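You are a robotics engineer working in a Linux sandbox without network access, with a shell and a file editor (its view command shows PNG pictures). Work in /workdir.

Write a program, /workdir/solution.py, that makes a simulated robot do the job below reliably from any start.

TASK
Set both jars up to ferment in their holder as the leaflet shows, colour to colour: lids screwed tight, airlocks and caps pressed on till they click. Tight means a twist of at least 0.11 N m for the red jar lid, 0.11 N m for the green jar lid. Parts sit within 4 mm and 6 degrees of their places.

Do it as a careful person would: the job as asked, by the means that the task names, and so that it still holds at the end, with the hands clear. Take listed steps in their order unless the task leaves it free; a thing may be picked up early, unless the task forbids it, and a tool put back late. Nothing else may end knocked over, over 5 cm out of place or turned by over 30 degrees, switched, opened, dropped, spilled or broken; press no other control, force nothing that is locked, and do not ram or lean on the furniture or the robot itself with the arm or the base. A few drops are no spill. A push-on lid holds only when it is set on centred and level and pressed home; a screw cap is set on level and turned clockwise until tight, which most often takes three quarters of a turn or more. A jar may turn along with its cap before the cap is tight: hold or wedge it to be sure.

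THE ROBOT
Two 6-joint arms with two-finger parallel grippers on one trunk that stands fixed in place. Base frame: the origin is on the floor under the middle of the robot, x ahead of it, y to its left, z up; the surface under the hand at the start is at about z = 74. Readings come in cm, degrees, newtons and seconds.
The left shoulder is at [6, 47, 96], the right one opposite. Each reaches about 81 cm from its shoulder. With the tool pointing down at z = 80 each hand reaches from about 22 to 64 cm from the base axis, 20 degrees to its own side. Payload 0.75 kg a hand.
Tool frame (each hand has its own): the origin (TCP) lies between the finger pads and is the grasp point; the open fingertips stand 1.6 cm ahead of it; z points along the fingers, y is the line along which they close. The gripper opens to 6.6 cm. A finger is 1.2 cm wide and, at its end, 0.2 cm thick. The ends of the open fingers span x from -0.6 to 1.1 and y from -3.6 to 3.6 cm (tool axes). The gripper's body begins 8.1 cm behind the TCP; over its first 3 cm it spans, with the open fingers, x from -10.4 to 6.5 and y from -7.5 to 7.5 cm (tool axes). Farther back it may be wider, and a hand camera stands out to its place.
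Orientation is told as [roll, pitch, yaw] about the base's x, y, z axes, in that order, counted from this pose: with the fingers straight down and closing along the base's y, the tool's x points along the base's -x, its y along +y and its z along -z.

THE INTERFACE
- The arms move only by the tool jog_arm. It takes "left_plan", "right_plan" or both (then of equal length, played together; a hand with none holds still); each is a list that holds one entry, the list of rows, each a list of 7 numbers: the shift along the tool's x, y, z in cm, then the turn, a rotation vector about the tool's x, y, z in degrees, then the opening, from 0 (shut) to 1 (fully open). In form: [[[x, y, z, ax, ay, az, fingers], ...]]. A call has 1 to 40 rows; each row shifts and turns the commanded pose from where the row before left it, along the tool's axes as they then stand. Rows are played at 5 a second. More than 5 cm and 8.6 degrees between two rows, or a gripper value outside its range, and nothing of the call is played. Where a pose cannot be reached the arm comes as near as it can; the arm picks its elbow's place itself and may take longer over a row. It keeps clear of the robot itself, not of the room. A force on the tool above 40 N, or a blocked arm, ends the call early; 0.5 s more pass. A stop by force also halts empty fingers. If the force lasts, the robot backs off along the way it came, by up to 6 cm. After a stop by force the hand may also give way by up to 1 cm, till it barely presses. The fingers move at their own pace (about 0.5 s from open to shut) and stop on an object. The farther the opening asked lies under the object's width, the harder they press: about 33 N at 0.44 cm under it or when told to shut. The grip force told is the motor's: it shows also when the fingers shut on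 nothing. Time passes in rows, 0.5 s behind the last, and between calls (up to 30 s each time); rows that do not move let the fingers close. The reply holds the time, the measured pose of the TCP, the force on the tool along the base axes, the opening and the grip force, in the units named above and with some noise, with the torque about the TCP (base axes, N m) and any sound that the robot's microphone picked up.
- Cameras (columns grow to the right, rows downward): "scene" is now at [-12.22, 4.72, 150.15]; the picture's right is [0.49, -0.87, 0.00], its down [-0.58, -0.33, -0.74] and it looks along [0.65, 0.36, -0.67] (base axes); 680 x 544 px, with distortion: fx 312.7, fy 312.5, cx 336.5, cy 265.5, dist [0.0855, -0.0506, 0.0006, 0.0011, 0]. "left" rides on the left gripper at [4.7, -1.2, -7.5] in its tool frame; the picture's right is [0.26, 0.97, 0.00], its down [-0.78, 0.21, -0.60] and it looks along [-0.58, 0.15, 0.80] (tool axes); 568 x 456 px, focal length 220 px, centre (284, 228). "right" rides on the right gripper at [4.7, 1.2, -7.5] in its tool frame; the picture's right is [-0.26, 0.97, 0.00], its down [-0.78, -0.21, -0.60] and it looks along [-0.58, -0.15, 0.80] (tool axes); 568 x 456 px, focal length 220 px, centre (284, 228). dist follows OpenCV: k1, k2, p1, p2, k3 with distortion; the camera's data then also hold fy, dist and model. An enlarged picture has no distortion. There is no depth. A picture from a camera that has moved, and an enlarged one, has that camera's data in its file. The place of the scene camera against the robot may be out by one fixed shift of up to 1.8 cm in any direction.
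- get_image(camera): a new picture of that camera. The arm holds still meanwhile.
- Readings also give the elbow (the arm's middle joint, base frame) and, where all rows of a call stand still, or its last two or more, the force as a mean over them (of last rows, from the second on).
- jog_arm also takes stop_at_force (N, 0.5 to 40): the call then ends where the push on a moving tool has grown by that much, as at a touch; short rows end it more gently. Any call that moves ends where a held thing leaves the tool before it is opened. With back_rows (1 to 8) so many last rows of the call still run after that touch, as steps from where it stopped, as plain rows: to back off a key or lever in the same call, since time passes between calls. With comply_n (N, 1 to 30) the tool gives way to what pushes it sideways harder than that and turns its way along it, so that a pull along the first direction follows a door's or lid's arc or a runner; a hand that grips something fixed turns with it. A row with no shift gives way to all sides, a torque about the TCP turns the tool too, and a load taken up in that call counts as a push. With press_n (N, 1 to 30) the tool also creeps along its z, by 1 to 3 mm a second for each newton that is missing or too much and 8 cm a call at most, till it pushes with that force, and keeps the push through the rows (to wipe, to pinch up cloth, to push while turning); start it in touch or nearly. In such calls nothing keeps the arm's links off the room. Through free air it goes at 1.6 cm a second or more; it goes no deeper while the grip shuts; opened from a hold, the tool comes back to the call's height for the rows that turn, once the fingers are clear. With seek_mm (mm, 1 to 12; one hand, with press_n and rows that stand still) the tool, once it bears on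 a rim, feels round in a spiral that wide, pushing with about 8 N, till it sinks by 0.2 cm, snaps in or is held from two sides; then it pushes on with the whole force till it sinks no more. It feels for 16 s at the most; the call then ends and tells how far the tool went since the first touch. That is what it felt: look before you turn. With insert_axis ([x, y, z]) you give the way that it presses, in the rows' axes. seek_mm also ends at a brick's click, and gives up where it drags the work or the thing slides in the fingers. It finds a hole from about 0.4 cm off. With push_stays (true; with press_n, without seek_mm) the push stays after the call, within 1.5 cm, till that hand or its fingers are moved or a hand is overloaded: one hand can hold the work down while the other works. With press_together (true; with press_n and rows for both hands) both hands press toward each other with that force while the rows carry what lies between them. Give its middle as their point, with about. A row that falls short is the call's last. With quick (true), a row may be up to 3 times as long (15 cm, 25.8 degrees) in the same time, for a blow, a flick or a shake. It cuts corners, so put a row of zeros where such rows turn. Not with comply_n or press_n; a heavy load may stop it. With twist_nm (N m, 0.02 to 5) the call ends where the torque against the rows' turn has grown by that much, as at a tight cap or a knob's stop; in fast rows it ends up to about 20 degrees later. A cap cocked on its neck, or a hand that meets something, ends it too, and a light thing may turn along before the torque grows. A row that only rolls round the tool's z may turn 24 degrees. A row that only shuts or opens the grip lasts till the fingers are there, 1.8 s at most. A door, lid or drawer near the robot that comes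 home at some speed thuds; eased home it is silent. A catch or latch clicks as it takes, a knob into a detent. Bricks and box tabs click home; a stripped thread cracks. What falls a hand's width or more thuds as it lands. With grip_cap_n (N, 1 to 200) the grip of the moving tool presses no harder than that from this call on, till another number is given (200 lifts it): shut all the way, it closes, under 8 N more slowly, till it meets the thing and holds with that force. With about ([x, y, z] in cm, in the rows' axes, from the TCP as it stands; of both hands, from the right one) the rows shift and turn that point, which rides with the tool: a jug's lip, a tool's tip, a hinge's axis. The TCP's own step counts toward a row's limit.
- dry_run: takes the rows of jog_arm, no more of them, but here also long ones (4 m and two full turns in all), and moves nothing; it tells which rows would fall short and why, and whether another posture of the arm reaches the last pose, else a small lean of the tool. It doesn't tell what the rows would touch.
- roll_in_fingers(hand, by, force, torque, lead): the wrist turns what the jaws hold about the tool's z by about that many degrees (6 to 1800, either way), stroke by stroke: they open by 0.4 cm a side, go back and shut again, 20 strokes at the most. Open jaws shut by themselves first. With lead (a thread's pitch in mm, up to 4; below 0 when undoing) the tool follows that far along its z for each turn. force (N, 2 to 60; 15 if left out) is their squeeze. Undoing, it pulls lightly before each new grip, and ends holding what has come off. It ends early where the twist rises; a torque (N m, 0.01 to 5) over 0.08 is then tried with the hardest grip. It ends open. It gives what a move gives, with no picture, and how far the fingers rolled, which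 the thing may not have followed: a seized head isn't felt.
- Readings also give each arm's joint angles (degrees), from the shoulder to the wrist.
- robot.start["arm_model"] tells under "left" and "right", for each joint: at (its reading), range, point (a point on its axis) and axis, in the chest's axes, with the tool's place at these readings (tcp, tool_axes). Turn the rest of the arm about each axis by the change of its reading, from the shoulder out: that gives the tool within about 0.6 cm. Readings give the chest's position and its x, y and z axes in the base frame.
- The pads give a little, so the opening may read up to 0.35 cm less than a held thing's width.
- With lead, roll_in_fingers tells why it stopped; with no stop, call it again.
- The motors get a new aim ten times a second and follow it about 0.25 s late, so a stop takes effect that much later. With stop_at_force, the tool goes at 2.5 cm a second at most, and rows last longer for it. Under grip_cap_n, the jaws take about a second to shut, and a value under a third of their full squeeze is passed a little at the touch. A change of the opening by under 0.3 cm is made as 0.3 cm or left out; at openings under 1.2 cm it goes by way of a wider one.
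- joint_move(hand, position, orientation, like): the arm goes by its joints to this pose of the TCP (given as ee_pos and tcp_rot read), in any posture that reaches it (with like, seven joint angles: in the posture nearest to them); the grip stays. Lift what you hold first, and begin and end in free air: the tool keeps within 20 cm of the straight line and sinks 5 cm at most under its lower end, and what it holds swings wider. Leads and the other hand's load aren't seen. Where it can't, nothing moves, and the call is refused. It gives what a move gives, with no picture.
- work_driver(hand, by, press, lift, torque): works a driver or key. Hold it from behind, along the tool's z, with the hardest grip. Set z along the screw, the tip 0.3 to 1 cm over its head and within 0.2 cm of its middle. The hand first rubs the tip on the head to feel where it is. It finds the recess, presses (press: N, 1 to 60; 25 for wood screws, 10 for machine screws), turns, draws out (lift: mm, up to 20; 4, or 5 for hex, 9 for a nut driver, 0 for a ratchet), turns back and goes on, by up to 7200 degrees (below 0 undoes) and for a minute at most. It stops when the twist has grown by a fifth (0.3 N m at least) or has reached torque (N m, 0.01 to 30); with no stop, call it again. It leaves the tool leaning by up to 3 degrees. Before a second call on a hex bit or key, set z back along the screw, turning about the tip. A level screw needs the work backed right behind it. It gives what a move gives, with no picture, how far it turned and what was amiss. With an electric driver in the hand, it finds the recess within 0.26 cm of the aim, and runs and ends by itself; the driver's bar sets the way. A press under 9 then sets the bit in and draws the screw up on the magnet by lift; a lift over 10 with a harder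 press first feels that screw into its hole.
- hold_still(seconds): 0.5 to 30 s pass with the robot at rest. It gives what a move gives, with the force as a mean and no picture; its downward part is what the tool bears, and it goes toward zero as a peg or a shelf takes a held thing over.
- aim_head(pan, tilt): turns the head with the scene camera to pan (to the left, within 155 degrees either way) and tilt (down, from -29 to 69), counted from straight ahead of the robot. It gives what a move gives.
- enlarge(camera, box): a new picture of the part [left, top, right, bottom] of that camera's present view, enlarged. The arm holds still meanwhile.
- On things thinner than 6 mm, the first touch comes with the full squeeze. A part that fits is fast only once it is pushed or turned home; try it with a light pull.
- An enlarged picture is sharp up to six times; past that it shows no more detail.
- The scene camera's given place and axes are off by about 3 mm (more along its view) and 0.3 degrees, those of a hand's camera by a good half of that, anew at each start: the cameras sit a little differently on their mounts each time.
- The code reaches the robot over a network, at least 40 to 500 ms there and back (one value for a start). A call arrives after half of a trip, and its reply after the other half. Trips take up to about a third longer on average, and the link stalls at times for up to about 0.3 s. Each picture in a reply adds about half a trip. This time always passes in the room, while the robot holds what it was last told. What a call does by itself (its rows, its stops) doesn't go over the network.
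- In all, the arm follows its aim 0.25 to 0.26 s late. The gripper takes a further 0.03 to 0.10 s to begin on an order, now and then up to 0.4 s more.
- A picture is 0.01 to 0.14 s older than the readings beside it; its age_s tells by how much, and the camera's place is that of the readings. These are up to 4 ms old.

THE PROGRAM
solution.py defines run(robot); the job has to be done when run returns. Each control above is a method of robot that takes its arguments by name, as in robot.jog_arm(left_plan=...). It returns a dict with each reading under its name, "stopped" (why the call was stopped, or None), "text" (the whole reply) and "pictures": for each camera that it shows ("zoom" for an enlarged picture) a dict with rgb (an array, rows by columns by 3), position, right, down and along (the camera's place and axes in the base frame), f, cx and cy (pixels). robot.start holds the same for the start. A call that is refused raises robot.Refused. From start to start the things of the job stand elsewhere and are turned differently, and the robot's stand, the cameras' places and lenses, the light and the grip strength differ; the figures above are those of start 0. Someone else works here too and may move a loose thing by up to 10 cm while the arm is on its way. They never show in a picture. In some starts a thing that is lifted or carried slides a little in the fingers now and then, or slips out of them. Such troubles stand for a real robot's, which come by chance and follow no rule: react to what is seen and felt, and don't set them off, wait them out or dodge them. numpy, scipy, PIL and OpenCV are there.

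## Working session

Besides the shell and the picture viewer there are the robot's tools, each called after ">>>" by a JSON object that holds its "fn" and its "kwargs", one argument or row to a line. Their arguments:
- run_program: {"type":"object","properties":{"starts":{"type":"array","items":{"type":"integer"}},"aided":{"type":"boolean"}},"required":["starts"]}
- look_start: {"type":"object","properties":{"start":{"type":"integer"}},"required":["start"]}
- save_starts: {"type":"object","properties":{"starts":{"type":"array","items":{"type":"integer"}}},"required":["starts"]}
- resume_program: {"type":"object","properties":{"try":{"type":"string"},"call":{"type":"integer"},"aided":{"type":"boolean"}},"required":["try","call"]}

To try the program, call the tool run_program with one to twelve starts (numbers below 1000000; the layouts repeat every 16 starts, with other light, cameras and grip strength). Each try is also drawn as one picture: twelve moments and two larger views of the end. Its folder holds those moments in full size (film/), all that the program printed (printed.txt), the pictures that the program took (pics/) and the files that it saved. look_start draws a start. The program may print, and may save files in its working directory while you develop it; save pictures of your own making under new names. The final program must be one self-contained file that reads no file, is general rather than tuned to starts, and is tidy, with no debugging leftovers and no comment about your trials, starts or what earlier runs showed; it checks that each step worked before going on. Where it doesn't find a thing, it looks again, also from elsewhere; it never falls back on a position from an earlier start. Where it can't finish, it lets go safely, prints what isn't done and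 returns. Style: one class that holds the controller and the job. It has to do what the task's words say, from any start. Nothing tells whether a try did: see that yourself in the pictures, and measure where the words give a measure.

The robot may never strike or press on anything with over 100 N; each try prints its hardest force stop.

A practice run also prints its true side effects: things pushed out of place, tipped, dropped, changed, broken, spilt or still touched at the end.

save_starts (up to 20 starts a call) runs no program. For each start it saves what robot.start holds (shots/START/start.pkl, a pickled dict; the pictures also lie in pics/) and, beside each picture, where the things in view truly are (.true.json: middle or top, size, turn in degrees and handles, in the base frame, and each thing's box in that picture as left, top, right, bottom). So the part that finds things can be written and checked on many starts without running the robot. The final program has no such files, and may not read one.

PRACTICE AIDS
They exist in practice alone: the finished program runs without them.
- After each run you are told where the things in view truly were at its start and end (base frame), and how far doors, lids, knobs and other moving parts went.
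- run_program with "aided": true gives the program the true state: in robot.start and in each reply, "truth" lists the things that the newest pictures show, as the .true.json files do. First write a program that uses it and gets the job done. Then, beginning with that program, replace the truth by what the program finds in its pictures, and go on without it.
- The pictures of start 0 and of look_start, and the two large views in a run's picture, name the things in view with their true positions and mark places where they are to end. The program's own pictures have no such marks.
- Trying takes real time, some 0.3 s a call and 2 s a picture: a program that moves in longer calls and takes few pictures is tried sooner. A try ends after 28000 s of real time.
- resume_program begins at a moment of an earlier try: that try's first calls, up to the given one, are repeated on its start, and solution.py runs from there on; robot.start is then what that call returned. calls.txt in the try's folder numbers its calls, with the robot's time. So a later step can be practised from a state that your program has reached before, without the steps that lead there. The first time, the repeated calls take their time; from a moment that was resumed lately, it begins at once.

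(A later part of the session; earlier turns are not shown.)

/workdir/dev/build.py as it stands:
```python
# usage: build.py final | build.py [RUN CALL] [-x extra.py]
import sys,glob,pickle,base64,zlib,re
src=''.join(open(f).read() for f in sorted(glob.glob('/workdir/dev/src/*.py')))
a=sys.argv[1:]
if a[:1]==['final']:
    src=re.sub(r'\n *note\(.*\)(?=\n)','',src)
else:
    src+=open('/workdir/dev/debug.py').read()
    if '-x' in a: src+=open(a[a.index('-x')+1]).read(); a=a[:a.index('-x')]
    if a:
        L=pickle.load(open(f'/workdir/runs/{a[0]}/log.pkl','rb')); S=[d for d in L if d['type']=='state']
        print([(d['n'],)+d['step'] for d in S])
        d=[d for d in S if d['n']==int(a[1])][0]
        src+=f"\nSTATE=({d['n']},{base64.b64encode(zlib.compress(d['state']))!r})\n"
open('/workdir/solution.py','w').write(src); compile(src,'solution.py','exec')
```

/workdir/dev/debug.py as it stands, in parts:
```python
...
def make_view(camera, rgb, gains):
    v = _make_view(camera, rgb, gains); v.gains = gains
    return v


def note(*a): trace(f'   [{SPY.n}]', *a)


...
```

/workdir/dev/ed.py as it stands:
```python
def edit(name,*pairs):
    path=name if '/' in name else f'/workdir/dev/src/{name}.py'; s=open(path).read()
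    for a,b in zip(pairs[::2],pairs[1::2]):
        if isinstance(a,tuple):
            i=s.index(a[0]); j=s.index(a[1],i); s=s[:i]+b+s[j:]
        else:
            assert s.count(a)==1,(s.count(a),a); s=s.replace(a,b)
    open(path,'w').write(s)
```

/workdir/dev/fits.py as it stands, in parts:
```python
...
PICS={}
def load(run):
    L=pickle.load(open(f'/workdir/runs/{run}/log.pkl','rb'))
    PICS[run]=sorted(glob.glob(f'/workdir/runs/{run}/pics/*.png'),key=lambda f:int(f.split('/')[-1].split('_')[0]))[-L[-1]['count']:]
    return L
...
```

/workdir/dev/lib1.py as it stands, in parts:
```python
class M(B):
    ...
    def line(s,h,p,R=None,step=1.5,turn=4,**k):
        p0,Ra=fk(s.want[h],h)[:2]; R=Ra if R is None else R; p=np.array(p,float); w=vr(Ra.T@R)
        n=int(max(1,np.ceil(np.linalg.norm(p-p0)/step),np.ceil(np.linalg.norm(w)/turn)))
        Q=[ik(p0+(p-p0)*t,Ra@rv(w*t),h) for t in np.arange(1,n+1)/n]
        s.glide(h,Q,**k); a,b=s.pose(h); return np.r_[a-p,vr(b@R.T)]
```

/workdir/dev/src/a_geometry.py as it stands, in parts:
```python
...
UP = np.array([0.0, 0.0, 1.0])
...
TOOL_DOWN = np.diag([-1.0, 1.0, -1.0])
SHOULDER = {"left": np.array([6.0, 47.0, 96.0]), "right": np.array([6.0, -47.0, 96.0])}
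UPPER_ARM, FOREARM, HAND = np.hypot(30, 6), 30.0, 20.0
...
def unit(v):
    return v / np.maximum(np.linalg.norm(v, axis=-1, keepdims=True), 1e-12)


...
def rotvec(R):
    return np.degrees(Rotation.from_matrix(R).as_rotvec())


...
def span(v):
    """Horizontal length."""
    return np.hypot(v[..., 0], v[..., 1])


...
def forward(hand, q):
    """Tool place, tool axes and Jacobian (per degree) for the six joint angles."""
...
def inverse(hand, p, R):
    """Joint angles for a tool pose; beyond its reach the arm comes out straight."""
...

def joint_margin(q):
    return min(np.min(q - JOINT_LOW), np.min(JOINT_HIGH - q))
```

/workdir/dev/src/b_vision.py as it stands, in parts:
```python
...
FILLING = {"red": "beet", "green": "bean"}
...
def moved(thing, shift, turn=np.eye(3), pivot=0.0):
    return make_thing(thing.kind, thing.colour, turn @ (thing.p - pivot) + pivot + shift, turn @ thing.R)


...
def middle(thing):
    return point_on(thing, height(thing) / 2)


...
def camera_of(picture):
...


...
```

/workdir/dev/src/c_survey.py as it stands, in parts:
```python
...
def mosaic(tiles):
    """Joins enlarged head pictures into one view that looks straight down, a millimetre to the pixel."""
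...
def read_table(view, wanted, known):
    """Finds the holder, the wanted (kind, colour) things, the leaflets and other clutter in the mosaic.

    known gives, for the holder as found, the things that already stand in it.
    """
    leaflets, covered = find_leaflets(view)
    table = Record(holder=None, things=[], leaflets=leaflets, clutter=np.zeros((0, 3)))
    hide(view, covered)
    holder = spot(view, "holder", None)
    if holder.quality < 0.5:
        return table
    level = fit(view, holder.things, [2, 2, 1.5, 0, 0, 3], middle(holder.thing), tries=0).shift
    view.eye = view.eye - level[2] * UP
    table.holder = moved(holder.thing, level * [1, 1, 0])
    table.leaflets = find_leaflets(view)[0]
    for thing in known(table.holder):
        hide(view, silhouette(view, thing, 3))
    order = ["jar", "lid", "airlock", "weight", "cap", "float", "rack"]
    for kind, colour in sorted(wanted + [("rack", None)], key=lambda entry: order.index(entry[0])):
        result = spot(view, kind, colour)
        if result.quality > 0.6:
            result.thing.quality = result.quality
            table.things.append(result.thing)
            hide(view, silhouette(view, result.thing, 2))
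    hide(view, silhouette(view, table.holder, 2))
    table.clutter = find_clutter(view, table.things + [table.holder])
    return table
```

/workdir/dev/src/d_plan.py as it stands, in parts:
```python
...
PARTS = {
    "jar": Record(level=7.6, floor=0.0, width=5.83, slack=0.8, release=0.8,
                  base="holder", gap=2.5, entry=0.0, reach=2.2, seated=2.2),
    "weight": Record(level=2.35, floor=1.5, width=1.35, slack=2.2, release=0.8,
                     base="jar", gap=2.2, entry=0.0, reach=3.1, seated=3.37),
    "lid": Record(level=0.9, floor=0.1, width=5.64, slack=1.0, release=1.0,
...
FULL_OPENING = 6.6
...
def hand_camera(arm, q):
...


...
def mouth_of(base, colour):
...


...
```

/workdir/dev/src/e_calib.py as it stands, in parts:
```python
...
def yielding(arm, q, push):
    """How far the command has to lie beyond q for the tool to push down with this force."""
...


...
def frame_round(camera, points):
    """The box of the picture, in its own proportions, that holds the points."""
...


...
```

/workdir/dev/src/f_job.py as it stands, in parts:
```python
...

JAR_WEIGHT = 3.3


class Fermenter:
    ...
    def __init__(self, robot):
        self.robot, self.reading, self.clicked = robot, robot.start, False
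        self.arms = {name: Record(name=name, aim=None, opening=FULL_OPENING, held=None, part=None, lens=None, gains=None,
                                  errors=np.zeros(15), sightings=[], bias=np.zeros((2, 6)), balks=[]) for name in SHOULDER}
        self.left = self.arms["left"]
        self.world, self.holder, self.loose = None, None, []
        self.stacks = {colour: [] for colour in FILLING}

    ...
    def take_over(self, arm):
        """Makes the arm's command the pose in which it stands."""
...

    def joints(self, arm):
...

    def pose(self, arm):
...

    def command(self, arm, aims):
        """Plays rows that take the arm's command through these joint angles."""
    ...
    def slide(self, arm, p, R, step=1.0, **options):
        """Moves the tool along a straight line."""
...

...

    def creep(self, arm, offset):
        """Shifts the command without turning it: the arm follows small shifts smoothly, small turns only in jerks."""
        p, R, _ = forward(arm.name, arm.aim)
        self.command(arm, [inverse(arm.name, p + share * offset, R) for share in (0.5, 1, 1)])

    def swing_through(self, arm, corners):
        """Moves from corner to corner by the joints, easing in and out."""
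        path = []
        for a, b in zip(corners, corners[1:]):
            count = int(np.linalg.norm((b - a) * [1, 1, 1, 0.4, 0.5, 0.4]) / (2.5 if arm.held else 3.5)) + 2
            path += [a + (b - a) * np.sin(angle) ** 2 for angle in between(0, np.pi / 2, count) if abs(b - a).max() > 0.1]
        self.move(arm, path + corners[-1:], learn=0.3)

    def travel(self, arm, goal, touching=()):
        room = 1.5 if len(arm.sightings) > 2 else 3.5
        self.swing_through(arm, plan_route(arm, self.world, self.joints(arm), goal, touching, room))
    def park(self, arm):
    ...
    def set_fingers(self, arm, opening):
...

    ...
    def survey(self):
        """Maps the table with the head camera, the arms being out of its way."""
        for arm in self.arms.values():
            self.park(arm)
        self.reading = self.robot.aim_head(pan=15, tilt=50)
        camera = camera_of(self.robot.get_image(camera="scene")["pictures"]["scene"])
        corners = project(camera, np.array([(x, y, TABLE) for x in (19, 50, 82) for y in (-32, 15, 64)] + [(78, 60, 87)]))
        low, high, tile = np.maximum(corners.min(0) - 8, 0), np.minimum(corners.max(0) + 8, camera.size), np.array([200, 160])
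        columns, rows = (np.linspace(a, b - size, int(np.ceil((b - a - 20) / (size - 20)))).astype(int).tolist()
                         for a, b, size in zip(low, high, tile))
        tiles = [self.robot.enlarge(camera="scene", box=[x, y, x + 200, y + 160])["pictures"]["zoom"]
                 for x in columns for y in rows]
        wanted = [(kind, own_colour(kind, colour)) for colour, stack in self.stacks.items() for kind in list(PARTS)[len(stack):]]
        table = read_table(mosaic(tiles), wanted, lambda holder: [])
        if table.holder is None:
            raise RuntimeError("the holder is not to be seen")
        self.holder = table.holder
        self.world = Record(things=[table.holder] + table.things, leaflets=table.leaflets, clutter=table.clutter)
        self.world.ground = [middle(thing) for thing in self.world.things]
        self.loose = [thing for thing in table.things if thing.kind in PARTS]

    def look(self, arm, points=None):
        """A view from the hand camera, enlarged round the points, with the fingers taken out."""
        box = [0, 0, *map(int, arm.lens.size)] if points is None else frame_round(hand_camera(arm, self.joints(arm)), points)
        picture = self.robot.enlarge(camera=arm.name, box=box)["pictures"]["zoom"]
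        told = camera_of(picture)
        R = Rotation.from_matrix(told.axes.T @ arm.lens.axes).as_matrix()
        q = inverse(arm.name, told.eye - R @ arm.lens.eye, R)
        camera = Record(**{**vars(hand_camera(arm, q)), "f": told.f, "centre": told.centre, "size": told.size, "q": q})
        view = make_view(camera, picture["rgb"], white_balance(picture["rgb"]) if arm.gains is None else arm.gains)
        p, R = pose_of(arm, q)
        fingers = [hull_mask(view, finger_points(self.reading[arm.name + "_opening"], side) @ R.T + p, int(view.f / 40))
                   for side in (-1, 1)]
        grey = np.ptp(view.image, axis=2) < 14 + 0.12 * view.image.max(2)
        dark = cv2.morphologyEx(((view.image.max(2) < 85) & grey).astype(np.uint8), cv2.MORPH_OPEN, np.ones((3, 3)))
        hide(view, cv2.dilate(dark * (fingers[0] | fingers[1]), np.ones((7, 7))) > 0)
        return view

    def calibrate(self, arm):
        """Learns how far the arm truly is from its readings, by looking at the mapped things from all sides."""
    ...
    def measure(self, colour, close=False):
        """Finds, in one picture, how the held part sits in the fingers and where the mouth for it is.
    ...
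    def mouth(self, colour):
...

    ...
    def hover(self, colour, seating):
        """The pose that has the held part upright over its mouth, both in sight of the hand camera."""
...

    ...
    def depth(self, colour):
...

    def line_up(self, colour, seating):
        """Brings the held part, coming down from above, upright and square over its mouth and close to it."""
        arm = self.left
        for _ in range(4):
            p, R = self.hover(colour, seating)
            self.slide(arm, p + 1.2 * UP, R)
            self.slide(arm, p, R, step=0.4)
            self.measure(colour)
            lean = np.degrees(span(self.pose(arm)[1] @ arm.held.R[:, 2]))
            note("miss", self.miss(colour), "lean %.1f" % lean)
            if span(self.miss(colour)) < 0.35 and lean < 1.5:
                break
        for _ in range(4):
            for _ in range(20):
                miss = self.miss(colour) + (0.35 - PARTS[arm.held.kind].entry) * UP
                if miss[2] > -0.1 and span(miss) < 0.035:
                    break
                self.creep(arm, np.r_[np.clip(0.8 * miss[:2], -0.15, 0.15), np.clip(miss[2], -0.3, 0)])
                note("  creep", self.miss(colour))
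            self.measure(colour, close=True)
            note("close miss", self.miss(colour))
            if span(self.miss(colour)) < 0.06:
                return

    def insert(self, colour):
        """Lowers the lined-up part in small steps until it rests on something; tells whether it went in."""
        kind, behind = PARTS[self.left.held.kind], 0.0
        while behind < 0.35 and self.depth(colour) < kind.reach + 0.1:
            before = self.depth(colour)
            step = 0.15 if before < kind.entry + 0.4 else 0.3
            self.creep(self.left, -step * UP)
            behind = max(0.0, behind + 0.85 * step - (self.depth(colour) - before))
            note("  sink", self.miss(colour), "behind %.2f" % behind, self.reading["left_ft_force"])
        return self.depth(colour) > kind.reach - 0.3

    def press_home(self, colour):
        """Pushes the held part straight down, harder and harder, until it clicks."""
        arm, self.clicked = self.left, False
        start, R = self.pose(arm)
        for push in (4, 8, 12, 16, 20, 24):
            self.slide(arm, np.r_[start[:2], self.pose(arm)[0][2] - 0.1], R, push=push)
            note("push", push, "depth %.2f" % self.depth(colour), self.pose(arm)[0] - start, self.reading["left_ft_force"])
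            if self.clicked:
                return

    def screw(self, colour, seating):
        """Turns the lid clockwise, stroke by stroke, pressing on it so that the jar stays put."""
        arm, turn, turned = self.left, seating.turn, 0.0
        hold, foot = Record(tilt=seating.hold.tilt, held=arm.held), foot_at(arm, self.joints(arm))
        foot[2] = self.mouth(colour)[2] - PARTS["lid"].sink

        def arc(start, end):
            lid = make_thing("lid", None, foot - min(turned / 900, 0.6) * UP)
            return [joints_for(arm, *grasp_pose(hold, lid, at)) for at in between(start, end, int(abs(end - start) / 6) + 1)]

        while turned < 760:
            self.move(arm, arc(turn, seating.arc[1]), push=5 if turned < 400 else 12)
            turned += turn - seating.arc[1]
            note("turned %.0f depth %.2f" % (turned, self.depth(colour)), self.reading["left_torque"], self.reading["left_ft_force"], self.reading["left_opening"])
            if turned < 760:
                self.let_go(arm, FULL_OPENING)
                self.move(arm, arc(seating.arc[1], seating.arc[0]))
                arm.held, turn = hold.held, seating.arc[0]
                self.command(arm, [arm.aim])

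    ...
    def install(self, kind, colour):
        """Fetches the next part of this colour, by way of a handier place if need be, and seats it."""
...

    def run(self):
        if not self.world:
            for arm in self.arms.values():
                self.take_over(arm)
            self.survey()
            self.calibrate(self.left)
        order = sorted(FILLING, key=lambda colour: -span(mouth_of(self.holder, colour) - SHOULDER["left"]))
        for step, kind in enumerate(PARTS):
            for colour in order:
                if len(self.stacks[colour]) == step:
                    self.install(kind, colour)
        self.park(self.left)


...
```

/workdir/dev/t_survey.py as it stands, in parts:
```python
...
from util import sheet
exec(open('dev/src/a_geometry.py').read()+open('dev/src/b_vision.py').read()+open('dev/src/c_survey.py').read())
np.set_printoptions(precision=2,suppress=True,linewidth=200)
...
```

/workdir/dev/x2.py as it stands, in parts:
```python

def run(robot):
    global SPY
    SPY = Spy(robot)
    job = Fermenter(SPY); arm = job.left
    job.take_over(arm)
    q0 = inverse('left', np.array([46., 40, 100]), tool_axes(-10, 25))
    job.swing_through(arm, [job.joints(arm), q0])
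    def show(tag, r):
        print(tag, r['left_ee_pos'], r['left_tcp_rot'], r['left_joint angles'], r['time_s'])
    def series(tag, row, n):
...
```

```bash
cd /workdir
cd dev && python3 - <<'E'
from ed import edit
edit('f_job',
('    def creep(self','    def swing_through'),
'''    def creep(self, arm, offset):
        """Shifts the tool a little, as nearly by offset as can be done without turning shoulder or elbow back.

        The arm follows small shifts smoothly but small turns only in jerks, and a joint that turns back sticks.
        """
        p, R, _ = forward(arm.name, arm.aim)
        J = wrist_motion(arm.name, arm.aim)
        waist, _, elbow = np.linalg.solve(J, offset)
        if waist * arm.side < -0.05:
            arm.side, waist = -arm.side, waist / 2 - WAIST_PLAY * arm.side
        elbow = max(elbow, 0.0)
        shift = J @ [arm.side * max(waist * arm.side, 0.0), max((offset[2] - J[2, 2] * elbow) / J[2, 1], 0.0), elbow]
        self.command(arm, [inverse(arm.name, p + share * shift, R) for share in (0.5, 1, 1)])

''',
"bias=np.zeros((2, 6)), balks=[]) for","bias=np.zeros((2, 6)), balks=[], side=1) for",
"JAR_WEIGHT = 3.3\n","JAR_WEIGHT = 3.3\nWAIST_PLAY = 0.2\n",
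('    def line_up(self','    def press_home'),
'''    def line_up(self, colour, seating):
        """Brings the held part upright over its mouth and close to it; tells whether it is well in line.

        It comes from above, from beyond and from one side, so that every big joint goes one way only.
        """
        arm, entry = self.left, PARTS[self.left.held.kind].entry
        outward = unit((self.mouth(colour) - SHOULDER[arm.name]) * [1, 1, 0])
        aside = 0.25 * outward - 0.15 * np.cross(UP, outward)
        for _ in range(4):
            p, R = self.hover(colour, seating)
            self.slide(arm, p + 3 * aside + 1.2 * UP, R)
            self.slide(arm, p + aside, R, step=0.4)
            self.measure(colour)
            lean, miss, arm.side = np.degrees(span(self.pose(arm)[1] @ arm.held.R[:, 2])), self.miss(colour), 1
            note("miss", miss, "radial %.2f" % (miss @ outward), "lean %.1f" % lean)
            if span(miss) < 0.6 and miss @ outward < 0.05 and lean < 1.5:
                break
        for _ in range(4):
            for _ in range(16):
                miss = self.miss(colour) + (0.4 - entry) * UP
                if miss[2] > 0.25 or miss[2] > -0.1 and span(miss - outward * max(miss @ outward, 0)) < 0.045:
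                    break
                self.creep(arm, np.r_[np.clip(0.6 * miss[:2], -0.12, 0.12), np.clip(miss[2], -0.3, 0)])
                note("  creep", self.miss(colour))
            self.measure(colour, close=True)
            note("close miss", self.miss(colour))
            if span(self.miss(colour)) < 0.07:
                return True
        return False

    def insert(self, colour):
        """Lowers the lined-up part in small steps, as far as it should go freely; tells whether it went in."""
        kind, behind = PARTS[self.left.held.kind], 0.0
        while behind < 0.25 and self.depth(colour) < kind.reach - 0.05:
            miss = self.miss(colour)
            step = min(0.15 if miss[2] < kind.entry + 0.4 else 0.3, kind.reach - miss[2])
            self.creep(self.left, np.r_[np.clip(0.5 * miss[:2], -0.06, 0.06), -step])
            behind = max(0.0, behind + 0.85 * step - (self.depth(colour) - miss[2]))
            note("  sink", self.miss(colour), "behind %.2f" % behind, self.reading["left_ft_force"])
        return self.depth(colour) > kind.reach - 0.3

''',
'''        for _ in range(4):
            self.line_up(colour, seating)
            if self.insert(colour):
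                break
            self.shift(arm, (self.depth(colour) + 0.6) * UP, step=0.4)
''','''        for _ in range(5):
            if self.line_up(colour, seating) and self.insert(colour):
                break
            self.shift(arm, (max(self.depth(colour), 0) + 0.6) * UP, step=0.4)
''',
'PARTS["lid"].sink','PARTS["lid"].reach',
('    def run(self):','def run(robot)'),
'''    def recover(self):
        """Frees the hands after a trouble and maps the table anew."""
        for arm in self.arms.values():
            if arm.held and self.reading[arm.name + "_opening"] < PARTS[arm.held.kind].width - 0.6:
                self.set_fingers(arm, FULL_OPENING)
        self.survey()
        if self.left.held:
            raise ValueError("held")

    def work(self):
        if not self.left.sightings:
            self.calibrate(self.left)
        order = sorted(FILLING, key=lambda colour: -span(mouth_of(self.holder, colour) - SHOULDER["left"]))
        for step, kind in enumerate(PARTS):
            for colour in order:
                if len(self.stacks[colour]) == step:
                    self.install(kind, colour)

    def run(self):
        for arm in self.arms.values():
            if arm.aim is None:
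                self.take_over(arm)
        for attempt in range(4):
            try:
                if attempt or not self.world:
                    self.recover()
                self.work()
                break
            except (RuntimeError, self.robot.Refused) as trouble:
                print("Trouble:", trouble)
        self.park(self.left)


''',
('        table = read_table(','    def look(self'),
'''        table = read_table(mosaic(tiles), wanted, self.stacked)
        if table.holder is None:
            raise RuntimeError("the holder is not to be seen")
        self.holder, stacked = table.holder, self.stacked(table.holder)
        self.stacks = {colour: [stacked.pop(0) for _ in stack] for colour, stack in self.stacks.items()}
        self.world = Record(things=sum(self.stacks.values(), [table.holder] + table.things), leaflets=table.leaflets,
                            clutter=table.clutter, ground=self.world.ground if self.world else None)
        self.world.ground = self.world.ground or [middle(thing) for thing in self.world.things]
        self.loose = [thing for thing in table.things if thing.kind in PARTS]

    def stacked(self, holder):
        """The parts that are in place, as they stand if the holder is here."""
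        return [moved(thing, (mouth_of(holder, colour) - stack[0].p) * [1, 1, 0])
                for colour, stack in self.stacks.items() for thing in stack]

''')
edit('a_geometry','def joint_margin','''def wrist_motion(hand, q):
    """How the wrist's place follows the three big joints (per degree)."""
    _, R, J = forward(hand, q)
    return J[:3, :3] - np.radians(np.cross(J[3:, :3].T, HAND * R[:, 2])).T


def joint_margin''')
edit('c_survey',"            result.thing.quality = result.quality\n","")
E
cd .. && python3 dev/build.py
```

```text
(no output)
```

>>> {"fn": "run_program", "kwargs": {
  "starts": [0],
  "aided": true
}}

```text
start 0: the program ran to its end; ended at 284 s after 151 calls; force stops 0; side effects: ferment jar1 is still touched; picture: runs/029_start0/film.png
truly, at the start (base frame, cm): jar holder middle [44.5, 27.3, 75.5], turned -4.0 degrees; beet jar middle [51.8, 39.1, 79.7], turned -13.0 degrees; glass weight middle [32.9, 43.2, 75.4], turned 143.0 degrees; airlock float middle [38.7, 13.2, 75.6], turned 77.0 degrees; bean jar middle [56.4, 54.3, 79.7], turned 40.0 degrees; glass weight middle [40.5, 46.8, 75.4], turned 112.0 degrees; airlock float middle [49.3, 4.3, 75.6], turned -167.0 degrees; red jar lid middle [51.3, 11.2, 75.4], turned -27.0 degrees; red airlock middle [42.4, -5.7, 75.6], turned -78.0 degrees; red airlock cap middle [28.0, 31.7, 74.6], turned 139.0 degrees; green jar lid middle [46.5, 55.3, 75.4], turned 165.0 degrees; green airlock middle [26.2, 18.7, 75.6], turned 67.0 degrees; green airlock cap middle [30.4, 5.5, 74.6], turned 119.0 degrees; drying block middle [40.1, 2.3, 75.0], turned -71.0 degrees; square slider middle [41.0, 66.5, 75.5], turned -96.0 degrees; hub nut middle [31.5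, 68.0, 74.8], turned 0.0 degrees
truly, at the end (base frame, cm): jar holder middle [44.5, 27.3, 75.5], turned -4.0 degrees; beet jar middle [51.8, 39.1, 79.7], turned -13.0 degrees; glass weight middle [32.9, 43.2, 75.4], turned 143.0 degrees; airlock float middle [38.7, 13.2, 75.6], turned 77.0 degrees; bean jar middle [28.2, 51.9, 107.3], turned 30.0 degrees; glass weight middle [40.5, 46.8, 75.4], turned 112.0 degrees; airlock float middle [49.3, 4.3, 75.6], turned -167.0 degrees; red jar lid middle [51.3, 11.2, 75.4], turned -27.0 degrees; red airlock middle [42.4, -5.7, 75.6], turned -78.0 degrees; red airlock cap middle [28.0, 31.7, 74.6], turned 139.0 degrees; green jar lid middle [46.5, 55.3, 75.4], turned 165.0 degrees; green airlock middle [26.2, 18.7, 75.6], turned 67.0 degrees; green airlock cap middle [30.4, 5.5, 74.6], turned 119.0 degrees; hub nut middle [31.5, 68.0, 74.8], turned 0.0 degrees; square slider middle [41.0, 66.5, 75.5], turned -96.0 degrees; lock peg middle [31.5, 76.0, 76.1], turned -90.0 degrees
Trouble: the green jar does not go in
Traceback (most recent call last):
  File "solution.py", line 1469, in run
    job.run()
    ~~~~~~~^^
  File "solution.py", line 1379, in run
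    self.recover()
    ~~~~~~~~~~~~^^
  File "solution.py", line 1449, in outer
    return inner(self, *a, **k)
  File "solution.py", line 1361, in recover
    raise ValueError("held")
ValueError: held
```

```bash
cd /workdir && sed -n '12,90p' runs/029_start0/trace.txt | cut -c1-120
```

```text
   errors [ 0.35  0.04  0.3  -0.03  0.34  0.39 -1.04 -0.01  0.23 -0.13  0.07  0.13 -0.04 -0.05 -0.01] gains [1.03 1.12 1
[30] t85 cpu8 install jar green
   [30] tilt 25 cost 0.4
[30] t85 cpu8 pick jar 
   [33] fit jarx1 q0.79 shift [ 0.04 -0.01 -0.06] turn [-0.  0.  0.]
   [35] grasp error [ 0.01 -0.01  0.05] force [-4.1, -1.4, 2.2]
   [36] width 5.83
[38] t114 cpu9 line_up green 
   [41] fit jarx1 q0.69 shift [ 0.04 -0.05 -0.03] turn [ 0.2  0.4 -0. ]
   [41] fit holderx1 q0.69 shift [ 0.01  0.03 -0.02] turn [-0.  0. -0.]
   [41] miss [-0.16  0.47 -2.46] radial -0.35 lean 0.4
   [42]   creep [-0.04  0.35 -2.17]
   [43]   creep [-0.09  0.21 -1.9 ]
   [44]   creep [ 0.01  0.13 -1.58]
   [45]   creep [ 0.01  0.03 -1.3 ]
   [46]   creep [-0.   -0.03 -1.02]
   [47]   creep [-0.01 -0.03 -0.73]
   [48]   creep [ 0.06  0.02 -0.47]
   [49] fit jarx1 q0.69 shift [-0.03  0.06  0.01] turn [ 0.2 -0.   0. ]
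   [49] fit holderx1 q0.71 shift [-0.03 -0.02 -0.  ] turn [-0. -0. -0.]
   [49] close miss [ 0.06 -0.09 -0.48]
   [50]   creep [ 0.06 -0.17 -0.28]
   [51]   creep [ 0.17 -0.08 -0.18]
   [52] fit jarx1 q0.70 shift [-0.01  0.01  0.  ] turn [0. 0. 0.]
   [52] fit holderx1 q0.67 shift [-0.01 -0.01 -0.  ] turn [ 0. -0. -0.]
   [52] close miss [ 0.18 -0.11 -0.18]
   [53] fit jarx1 q0.68 shift [ 0. -0.  0.] turn [-0. -0. -0.]
   [53] fit holderx1 q0.66 shift [-0. -0. -0.] turn [ 0. -0. -0.]
   [53] close miss [ 0.17 -0.12 -0.19]
   [54] fit jarx1 q0.69 shift [ 0.  0. -0.] turn [-0.  0. -0.]
   [54] fit holderx1 q0.66 shift [0. 0. 0.] turn [ 0. -0. -0.]
   [54] close miss [ 0.17 -0.11 -0.19]
[55] t138 cpu10 line_up green 
   [58] fit jarx1 q0.69 shift [ 0.03 -0.07 -0.01] turn [-0.3  0.  -0. ]
   [58] fit holderx1 q0.71 shift [ 0.05  0.01 -0.01] turn [-0.1  0.  -0. ]
   [58] miss [-0.18  0.51 -2.53] radial -0.38 lean 0.6
   [59]   creep [-0.1   0.42 -2.19]
   [60]   creep [-0.    0.32 -1.9 ]
   [61]   creep [ 0.04  0.2  -1.61]
   [62]   creep [ 0.02  0.1  -1.3 ]
   [63]   creep [-0.03 -0.01 -0.99]
   [64]   creep [ 0.03 -0.06 -0.73]
   [65]   creep [ 0.01 -0.04 -0.37]
   [66] fit jarx1 q0.69 shift [-0.02  0.06  0.01] turn [ 0.2 -0.  -0. ]
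   [66] fit holderx1 q0.72 shift [-0.01 -0.01 -0.  ] turn [-0.  0. -0.]
   [66] close miss [ 0.02 -0.14 -0.38]
   [67]   creep [ 0.02 -0.18 -0.32]
   [68]   creep [ 0.05 -0.07 -0.29]
   [69] fit jarx1 q0.69 shift [-0. -0. -0.] turn [ 0.  0. -0.]
   [69] fit holderx1 q0.72 shift [ 0. -0.  0.] turn [-0. -0. -0.]
   [69] close miss [ 0.05 -0.07 -0.29]
   [70] fit jarx1 q0.69 shift [ 0. -0.  0.] turn [-0.  0.  0.]
   [70] fit holderx1 q0.71 shift [0. 0. 0.] turn [-0. -0. -0.]
   [70] close miss [ 0.05 -0.07 -0.29]
   [71] fit jarx1 q0.69 shift [ 0. -0. -0.] turn [ 0. -0. -0.]
   [71] fit holderx1 q0.71 shift [-0. -0.  0.] turn [-0.  0. -0.]
   [71] close miss [ 0.05 -0.07 -0.28]
[72] t163 cpu11 line_up green 
   [75] fit jarx1 q0.68 shift [ 0.03 -0.06 -0.01] turn [-0.2  0.  -0. ]
   [75] fit holderx1 q0.70 shift [-0.01  0.03  0.  ] turn [-0.  0. -0.]
   [75] miss [-0.29  0.59 -2.63] radial -0.51 lean 0.8
   [78] fit jarx1 q0.66 shift [-0.    0.01 -0.  ] turn [-0.  0. -0.]
   [78] fit holderx1 q0.71 shift [-0.02 -0.01 -0.02] turn [-0.  0. -0.]
   [78] miss [-0.24  0.44 -2.59] radial -0.41 lean 0.3
   [79]   creep [-0.09  0.28 -2.21]
   [80]   creep [-0.02  0.21 -2.  ]
   [81]   creep [-0.08  0.03 -1.68]
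   [82]   creep [-0.02 -0.   -1.36]
   [83]   creep [ 0.03 -0.   -1.07]
   [84]   creep [-0.03  0.01 -0.76]
   [85]   creep [-0.03 -0.01 -0.5 ]
   [86]   creep [ 0.   -0.04 -0.35]
   [87] fit jarx1 q0.69 shift [-0.03  0.06  0.01] turn [ 0.2 -0.1  0. ]
   [87] fit holderx1 q0.71 shift [0.01 0.   0.01] turn [-0.  0.  0.]
   [87] close miss [ 0.02 -0.13 -0.36]
   [88]   creep [ 0.05 -0.11 -0.3 ]
   [89]   creep [ 0.09 -0.13 -0.25]
   [90]   creep [ 0.16 -0.13 -0.18]
   [91]   creep [ 0.19  0.   -0.18]
```

```bash
cd /workdir && cat dev/lagview.py; python3 dev/lagview.py 029_start0 39 92 | cut -c1-170
```

```text
from fits import *
def q_of(r,h='left'): return inverse(h,np.array(r[h+'_ee_pos']),Rotation.from_euler('xyz',r[h+'_tcp_rot'],degrees=True).as_matrix()@TOOL_DOWN)
L=load(sys.argv[1]); last=np.zeros(6); p=R=None; lo,hi=int(sys.argv[2]),int(sys.argv[3]); cmd0=np.zeros(6); pic=np.zeros(6)
for d in L:
    if d['type']=='state' and p is None: p,R,_=forward('left',pickle.loads(d['state'])['left'].aim)
    if d['type']=='call' and d['name']=='joint_move' and d['args']['hand']=='left':
        p=np.array(d['args']['position']); R=Rotation.from_euler('xyz',d['args']['orientation'],degrees=True).as_matrix()@TOOL_DOWN
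    if d['type']=='call' and 'left_plan' in d['args']:
        for row in d['args']['left_plan'][0]: p=p+R@row[:3]; R=R@rotation(*row[3:6])
        q=q_of(d['reply']); cmd=inverse('left',p,R)
        if lo<=d['n']<=hi: print(d['n'],'q',q.round(0),'dcmd',cmd-cmd0,'dq',q-last,'lag',q-cmd)
        last=q; cmd0=cmd
    if d['type']=='fit' and lo<=d['n']<=hi and abs(d['cam']['q']-pic).max()>0:
        pic=d['cam']['q']
        if abs(pic-last).max()>.07: print('     pic-reading',pic-last)
39 q [-21.  19. 102.  17.  36. -36.] dcmd [-0.64  1.12 -2.75 -0.86  0.75  1.43] dq [-0.52  1.01 -1.81 -0.58  0.41  1.08] lag [ 0.01  0.67  0.95 -0.31 -0.06  0.05]
40 q [-21.  19. 105.  19.  34. -38.] dcmd [ 0.74  0.47  2.99  1.41 -2.5  -2.11] dq [ 0.47  0.47  2.18  1.45 -2.16 -2.17] lag [-0.27  0.67  0.15 -0.27  0.28 -0.01]
     pic-reading [-0.06 -0.25  0.37 -0.02 -0.21  0.05]
42 q [-21.  19. 105.  19.  33. -39.] dcmd [ 0.11  0.1   0.53  0.39 -0.56 -0.53] dq [ 0.13  0.02  0.68  0.53 -0.7  -0.68] lag [-0.25  0.59  0.29 -0.13  0.14 -0.16]
43 q [-20.  19. 105.  19.  33. -39.] dcmd [ 0.15  0.21  0.35  0.39 -0.49 -0.56] dq [ 0.23  0.35  0.01  0.29 -0.17 -0.43] lag [-0.17  0.73 -0.04 -0.22  0.46 -0.03]
44 q [-20.  20. 106.  20.  32. -40.] dcmd [ 0.13  0.17  0.41  0.41 -0.51 -0.57] dq [ 0.08  0.17  0.47  0.45 -0.55 -0.65] lag [-0.23  0.72  0.02 -0.18  0.42 -0.11]
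45 q [-20.  20. 106.  20.  32. -40.] dcmd [ 0.11  0.29  0.23  0.36 -0.45 -0.5 ] dq [ 0.09  0.23  0.28  0.19 -0.52 -0.33] lag [-0.25  0.66  0.07 -0.36  0.35  0.06]
46 q [-20.  20. 106.  20.  31. -41.] dcmd [ 0.02  0.32  0.17  0.3  -0.46 -0.37] dq [ 0.09  0.3   0.18  0.33 -0.43 -0.44] lag [-0.19  0.64  0.08 -0.33  0.38 -0.02]
47 q [-20.  20. 106.  21.  31. -41.] dcmd [-0.    0.34  0.15  0.29 -0.46 -0.34] dq [ 0.03  0.35  0.1   0.3  -0.41 -0.18] lag [-0.16  0.66  0.04 -0.32  0.42  0.14]
48 q [-20.  21. 107.  21.  30. -42.] dcmd [ 0.    0.33  0.16  0.3  -0.46 -0.35] dq [-0.05  0.19  0.35  0.48 -0.56 -0.55] lag [-0.22  0.51  0.22 -0.15  0.32 -0.06]
     pic-reading [-0.05 -0.23  0.42  0.02 -0.26 -0.01]
50 q [-20.  21. 107.  21.  30. -42.] dcmd [-0.23  0.12 -0.   -0.09 -0.17  0.26] dq [ 0.06  0.22  0.07  0.02 -0.21 -0.04] lag [ 0.07  0.62  0.29 -0.04  0.29 -0.35]
51 q [-20.  21. 107.  21.  30. -42.] dcmd [-0.12  0.   -0.   -0.08 -0.03  0.18] dq [-0.1   0.1   0.03  0.12  0.03  0.05] lag [ 0.1   0.72  0.32  0.17  0.35 -0.49]
     pic-reading [-0.16 -0.2   0.36 -0.18 -0.28  0.32]
     pic-reading [-0.18 -0.18  0.35 -0.19 -0.28  0.34]
     pic-reading [-0.18 -0.18  0.37 -0.19 -0.29  0.33]
55 q [-20.  21. 106.  21.  31. -41.] dcmd [ 0.16 -2.56 -1.09  0.19  1.07  0.14] dq [-0.11 -0.2  -0.76 -0.3   0.76  0.81] lag [-0.18  3.08  0.65 -0.33  0.04  0.18]
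56 q [-21.  19. 103.  18.  35. -37.] dcmd [-1.01 -2.02 -3.32 -3.06  4.22  3.99] dq [-0.69 -2.16 -3.3  -2.6   4.22  3.35] lag [ 0.15  2.94  0.68  0.14  0.05 -0.46]
57 q [-21.  19. 105.  20.  33. -39.] dcmd [ 0.75  2.51  2.97  1.5  -2.48 -2.21] dq [ 0.39  0.2   2.37  1.09 -2.1  -1.46] lag [-0.21  0.62  0.07 -0.26  0.43  0.29]
     pic-reading [-0.08 -0.24  0.44  0.02 -0.34  0.04]
59 q [-21.  19. 106.  20.  33. -39.] dcmd [ 0.11  0.09  0.54  0.41 -0.56 -0.56] dq [ 0.08  0.19  0.47  0.4  -0.6  -0.53] lag [-0.24  0.72 -0.   -0.28  0.39  0.32]
60 q [-20.  19. 106.  20.  32. -40.] dcmd [ 0.13  0.17  0.42  0.42 -0.51 -0.58] dq [ 0.1   0.12  0.48  0.39 -0.53 -0.53] lag [-0.27  0.68  0.05 -0.31  0.37  0.37]
61 q [-20.  19. 106.  21.  32. -40.] dcmd [ 0.16  0.25  0.28  0.42 -0.46 -0.61] dq [ 0.14  0.19  0.36  0.41 -0.48 -0.57] lag [-0.29  0.62  0.13 -0.33  0.35  0.41]
62 q [-20.  20. 107.  21.  31. -41.] dcmd [ 0.17  0.3   0.22  0.43 -0.43 -0.62] dq [ 0.19  0.34  0.17  0.5  -0.39 -0.6 ] lag [-0.27  0.66  0.08 -0.25  0.39  0.42]
63 q [-20.  20. 107.  22.  31. -42.] dcmd [ 0.09  0.32  0.19  0.37 -0.44 -0.49] dq [ 0.17  0.36  0.14  0.42 -0.41 -0.61] lag [-0.18  0.7   0.04 -0.21  0.42  0.31]
64 q [-20.  20. 107.  22.  30. -42.] dcmd [-0.    0.31  0.19  0.33 -0.47 -0.38] dq [-0.02  0.17  0.34  0.16 -0.55 -0.22] lag [-0.21  0.56  0.19 -0.38  0.34  0.47]
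65 q [-20.  21. 107.  22.  30. -42.] dcmd [-0.    0.38  0.09  0.31 -0.43 -0.36] dq [ 0.05  0.48  0.06  0.53 -0.42 -0.6 ] lag [-0.16  0.66  0.16 -0.16  0.35  0.22]
     pic-reading [-0.1  -0.19  0.35 -0.1  -0.29  0.15]
67 q [-20.  21. 107.  22.  30. -42.] dcmd [-0.25  0.   -0.   -0.18 -0.08  0.38] dq [-0.04  0.06  0.   -0.27 -0.07  0.25] lag [ 0.06  0.72  0.16 -0.24  0.36  0.09]
68 q [-20.  21. 107.  22.  30. -42.] dcmd [-0.14  0.   -0.   -0.1  -0.04  0.21] dq [-0.09  0.03  0.06  0.22 -0.15 -0.03] lag [ 0.1   0.75  0.23  0.07  0.26 -0.15]
     pic-reading [-0.11 -0.2   0.33 -0.07 -0.24  0.13]
     pic-reading [-0.12 -0.19  0.35 -0.07 -0.25  0.13]
     pic-reading [-0.13 -0.18  0.35 -0.09 -0.26  0.19]
72 q [-20.  20. 107.  22.  30. -41.] dcmd [ 0.17 -2.53 -1.19  0.06  0.97  0.52] dq [-0.08 -0.46 -0.54 -0.69  0.65  1.39] lag [-0.14  2.82  0.87 -0.68 -0.06  0.72]
73 q [-21.  19. 102.  18.  36. -37.] dcmd [-1.15 -1.75 -3.81 -3.98  5.01  4.67] dq [-0.92 -1.42 -4.14 -3.53  5.49  4.  ] lag [ 0.09  3.14  0.54 -0.24  0.41  0.05]
74 q [-21.  19. 105.  20.  33. -39.] dcmd [ 0.75  0.49  2.97  1.5  -2.48 -2.2 ] dq [ 0.47 -0.1   2.45  1.77 -2.45 -2.4 ] lag [-0.18  2.55  0.01  0.03  0.45 -0.14]
     pic-reading [-0.06 -0.24  0.38  0.03 -0.21 -0.03]
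76 q [-21.  19. 103.  17.  35. -36.] dcmd [-0.74 -0.59 -2.89 -1.86  2.52  2.41] dq [-0.63 -0.25 -1.96 -2.39  1.88  3.02] lag [-0.07  2.9   0.94 -0.49 -0.19  0.46]
77 q [-21.  19. 105.  19.  33. -38.] dcmd [ 0.75  2.51  2.98  1.48 -2.49 -2.18] dq [ 0.41  0.17  2.14  1.31 -2.09 -2.03] lag [-0.41  0.55  0.11 -0.66  0.21  0.61]
     pic-reading [-0.06 -0.24  0.47  0.07 -0.35 -0.01]
79 q [-21.  19. 106.  19.  32. -39.] dcmd [ 0.1   0.07  0.58  0.41 -0.58 -0.55] dq [ 0.2   0.13  0.67  0.68 -0.64 -0.9 ] lag [-0.31  0.61  0.21 -0.39  0.15  0.26]
80 q [-21.  19. 106.  20.  32. -39.] dcmd [ 0.13  0.17  0.42  0.41 -0.51 -0.58] dq [ 0.04  0.08  0.36  0.19 -0.43 -0.19] lag [-0.4   0.52  0.15 -0.61  0.23  0.65]
81 q [-20.  19. 106.  20.  31. -40.] dcmd [ 0.16  0.24  0.31  0.42 -0.47 -0.6 ] dq [ 0.24  0.31  0.24  0.38 -0.49 -0.73] lag [-0.32  0.59  0.09 -0.64  0.21  0.52]
82 q [-20.  19. 107.  20.  31. -41.] dcmd [-0.    0.25  0.29  0.32 -0.51 -0.37] dq [ 0.02  0.27  0.32  0.34 -0.54 -0.41] lag [-0.3   0.6   0.11 -0.62  0.17  0.48]
83 q [-20.  20. 107.  21.  30. -41.] dcmd [ 0.    0.31  0.2   0.31 -0.47 -0.36] dq [ 0.02  0.27  0.23  0.39 -0.43 -0.36] lag [-0.28  0.57  0.15 -0.54  0.21  0.49]
84 q [-20.  20. 107.  21.  30. -41.] dcmd [ 0.01  0.36  0.12  0.31 -0.44 -0.36] dq [ 0.04  0.4   0.12  0.48 -0.54 -0.54] lag [-0.24  0.61  0.15 -0.37  0.12  0.3 ]
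85 q [-20.  20. 107.  22.  30. -42.] dcmd [-0.    0.31  0.2   0.33 -0.48 -0.38] dq [ 0.03  0.29  0.14  0.29 -0.39 -0.36] lag [-0.22  0.58  0.09 -0.41  0.2   0.33]
86 q [-20.  21. 107.  21.  29. -42.] dcmd [-0.    0.1   0.09  0.12 -0.17 -0.14] dq [-0.02  0.15  0.07 -0.08 -0.17  0.13] lag [-0.24  0.64  0.07 -0.61  0.2   0.6 ]
     pic-reading [-0.07 -0.26  0.47  0.05 -0.37  0.05]
88 q [-20.  21. 107.  21.  29. -42.] dcmd [-0.25  0.   -0.   -0.18 -0.07  0.38] dq [-0.04  0.05  0.06  0.05 -0.11 -0.03] lag [-0.03  0.69  0.13 -0.38  0.16  0.2 ]
89 q [-20.  21. 107.  21.  29. -42.] dcmd [-0.07  0.   -0.   -0.05 -0.02  0.11] dq [-0.02  0.04  0.02 -0.11  0.01  0.1 ] lag [ 0.03  0.72  0.15 -0.44  0.2   0.19]
90 q [-20.  21. 108.  22.  29. -42.] dcmd [-0.08  0.   -0.   -0.06 -0.02  0.12] dq [ 0.03  0.01  0.15  0.28 -0.07 -0.3 ] lag [ 0.13  0.74  0.3  -0.11  0.15 -0.22]
91 q [-21.  21. 108.  21.  29. -41.] dcmd [-0.06  0.   -0.   -0.04 -0.02  0.09] dq [-0.22  0.   -0.   -0.22 -0.09  0.47] lag [-0.03  0.74  0.3  -0.29  0.07  0.17]
92 q [-20.  21. 107.  21.  29. -41.] dcmd [ 0.23  0.   -0.    0.17  0.07 -0.35] dq [ 0.03  0.03 -0.02  0.04  0.14 -0.06] lag [-0.23  0.77  0.27 -0.41  0.14  0.45]
```

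```bash
cd /workdir && cat > dev/tmp.py <<'E'
from fits import *
import json
run='029_start0'
L=load(run); r=None; k=-1
files=PICS[run]
for d in L:
    if d['type']!='call': continue
    if 'left_ee_pos' in d['reply']: r=d['reply']
    if d['name'] in('enlarge','get_image'):
        k+=1
        if d['args']['camera']=='left' and d['n']<62:
            j=json.load(open(files[k].replace('.png','.json')))
            p=np.array(r['left_ee_pos']); R=Rotation.from_euler('xyz',r['left_tcp_rot'],degrees=True).as_matrix()@TOOL_DOWN
            e=np.array(j['position']); A=np.array([j['right'],j['down'],j['along']])
            if d['name']=='get_image': A0=A@R; print(j)
            print(d['n'],d['name'],'tool',(e-p)@R,'base',e-p-R@[4.7,-1.2,-7.5],'rot',rotvec(Rotation.from_matrix((A@R).T@A0).as_matrix()),r['left_tcp_rot'],'left_ee_pos' in d['reply'])
E
cd dev && python3 tmp.py; sed -n 1,16p ../runs/029_start0/calls.txt
```

```text
{'position': [23.39, 49.69, 117.34], 'right': [-0.4635, 0.8861, 0.0012], 'down': [0.7113, 0.3713, 0.5968], 'along': [0.5285, 0.2774, -0.8024], 'f': 220.2, 'cx': 284.0, 'cy': 228.0, 'age_s': 0.071}
14 get_image tool [ 4.78 -1.19 -7.39] base [-0.07 -0.01 -0.11] rot [ 0. -0.  0.] [0.2, 0.0, 12.7] False
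16 enlarge tool [ 4.88 -1.26 -7.44] base [-0.14 -0.03 -0.14] rot [-0.04 -0.06 -0.04] [0.1, -27.5, -11.8] False
18 enlarge tool [ 4.86 -1.29 -7.46] base [-0.15 -0.04 -0.11] rot [-0.09 -0.06 -0.03] [0.3, -27.7, -22.7] False
20 enlarge tool [ 4.78 -1.34 -7.42] base [-0.14  0.05 -0.1 ] rot [-0.18 -0.13  0.02] [0.1, -27.7, -95.9] False
22 enlarge tool [ 4.79 -1.33 -7.44] base [-0.13  0.03 -0.1 ] rot [-0.11 -0.12 -0.01] [0.2, -27.9, -80.4] False
24 enlarge tool [ 4.75 -1.35 -7.37] base [-0.15  0.04 -0.14] rot [-0.21 -0.15  0.01] [0.1, -10.0, -95.3] False
26 enlarge tool [ 4.82 -1.22 -7.39] base [-0.11 -0.01 -0.12] rot [ 0.03 -0.01  0.03] [0.0, -5.0, -9.7] False
28 enlarge tool [ 4.82 -1.28 -7.4 ] base [-0.14 -0.01 -0.11] rot [-0.03 -0.05 -0.01] [-0.1, -5.0, -36.0] False
30 enlarge tool [ 4.82 -1.22 -7.39] base [-0.1  -0.01 -0.13] rot [0.02 0.01 0.05] [0.1, -9.9, -3.7] False
33 enlarge tool [ 4.87 -1.18 -7.43] base [-0.12 -0.03 -0.13] rot [-0.04  0.03 -0.02] [0.2, -25.5, 21.7] False
41 enlarge tool [ 4.87 -1.28 -7.45] base [-0.15  0.04 -0.12] rot [-0.07 -0.05 -0.01] [0.4, -25.9, -45.7] False
49 enlarge tool [ 4.9  -1.28 -7.44] base [-0.16  0.05 -0.14] rot [-0.07 -0.02  0.  ] [0.3, -26.0, -45.6] False
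52 enlarge tool [ 4.85 -1.33 -7.42] base [-0.16 -0.02 -0.13] rot [-0.12 -0.01 -0.04] [0.1, -25.8, -45.4] False
53 enlarge tool [ 4.84 -1.34 -7.41] base [-0.16 -0.03 -0.14] rot [-0.12  0.   -0.04] [0.1, -25.8, -45.4] False
54 enlarge tool [ 4.85 -1.35 -7.4 ] base [-0.17 -0.03 -0.15] rot [-0.11  0.01 -0.04] [0.1, -25.8, -45.4] False
58 enlarge tool [ 4.88 -1.29 -7.42] base [-0.16  0.03 -0.15] rot [-0.1  -0.09 -0.02] [0.2, -26.5, -45.3] False
1 1.0 s joint_move
2 2.2 s joint_move
3 6.0 s jog_arm
4 14.6 s jog_arm
5 16.3 s aim_head
6 16.8 s get_image
7 17.4 s enlarge
8 18.1 s enlarge
9 18.8 s enlarge
10 19.5 s enlarge
11 20.1 s enlarge
12 20.8 s enlarge
13 26.0 s hold_still
14 26.6 s get_image
15 34.0 s jog_arm
16 34.5 s enlarge
```

```bash
cd /workdir/dev && python3 fits.py 029_start0 'n in (41,49)' 2 && python3 - <<'E'
import pickle,numpy as np
from scipy.spatial.transform import Rotation
np.set_printoptions(precision=2,suppress=True)
for h in('left','right'):
  o=[]
  for s in range(16):
    r=pickle.load(open(f'/workdir/shots/{s}/start.pkl','rb')); c=r['pictures'][h]
    R=Rotation.from_euler('xyz',r[h+'_tcp_rot'],degrees=True).as_matrix()@np.diag([-1.,1,-1])
    o.append(np.r_[(np.array(c['position'])-r[h+'_ee_pos'])@R,np.array(c['along'])@R*57.3,c['f']])
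  print(h,np.mean(o,0),np.std(o,0))
E
```

```text
left [  4.73  -1.24  -7.38 -33.06   8.74  45.97 220.2 ] [0.08 0.07 0.03 0.04 0.05 0.03 0.  ]
right [  4.69   1.24  -7.48 -33.06  -8.77  45.97 220.2 ] [0.08 0.08 0.02 0.04 0.05 0.03 0.  ]
```

View /workdir/pics/a.png

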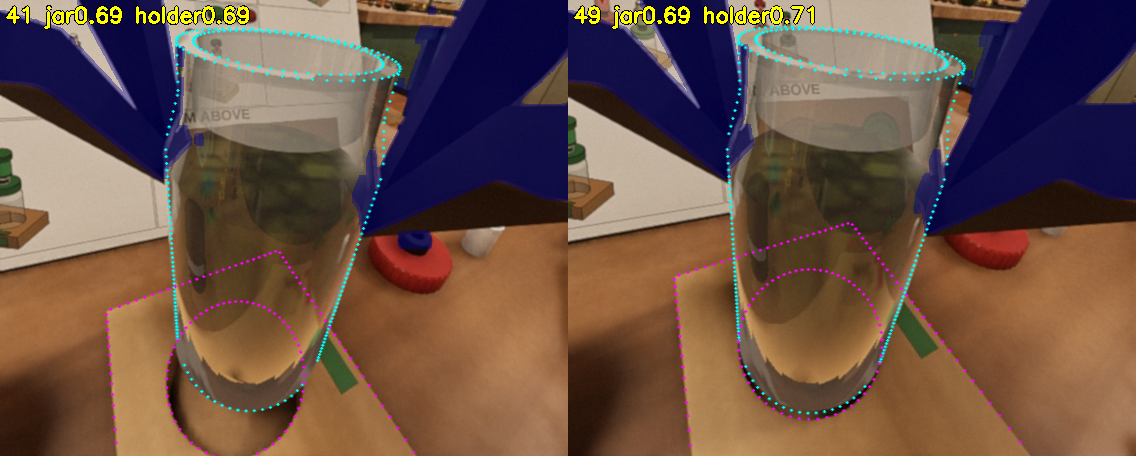

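```bash
cd /workdir
cd dev && python3 - <<'E'
from ed import edit
edit('f_job',
('        box = [0, 0, *map','        view = make_view(camera'),
'''        self.reading = self.robot.hold_still(seconds=0.5)
        q = self.joints(arm)
        camera = hand_camera(arm, q)
        box = [0, 0, *map(int, camera.size)] if points is None else frame_round(camera, points)
        picture = self.robot.enlarge(camera=arm.name, box=box)["pictures"]["zoom"]
        told = camera_of(picture)
        camera.f, camera.centre, camera.size, camera.q = told.f, told.centre, told.size, q
''',
('        self.reading, gains = self.robot.hold','        for q in calibration_poses'),
'''        gains = []
''',
'''        arm.aim = self.joints(arm)
        with suppress''','''        arm.aim = self.joints(arm)
        if arm.lens is None:
            p, R, _ = forward(arm.name, arm.aim)
            arm.lens = camera_of(self.robot.start["pictures"][arm.name])
            arm.lens.eye, arm.lens.axes = (arm.lens.eye - p) @ R, arm.lens.axes @ R
        with suppress''',
'''                miss = self.miss(colour) + (0.4 - entry) * UP
                if miss[2] > 0.25 or miss[2] > -0.1 and span(miss - outward * max(miss @ outward, 0)) < 0.045:''',
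'''                miss = self.miss(colour) + (0.45 - entry) * UP + 0.03 * outward
                if miss[2] > 0.25 or miss[2] > -0.1 and span(miss - outward * max(miss @ outward, 0)) < 0.055:''',
'''            if span(self.miss(colour)) < 0.07:
                return True
''','''            miss = self.miss(colour)
            if span(miss - 0.02 * outward) < 0.09:
                return True
            if miss @ outward > 0.1 or miss[2] > entry - 0.2:
                break
''')
E
cd .. && python3 dev/build.py
```

```text
(no output)
```

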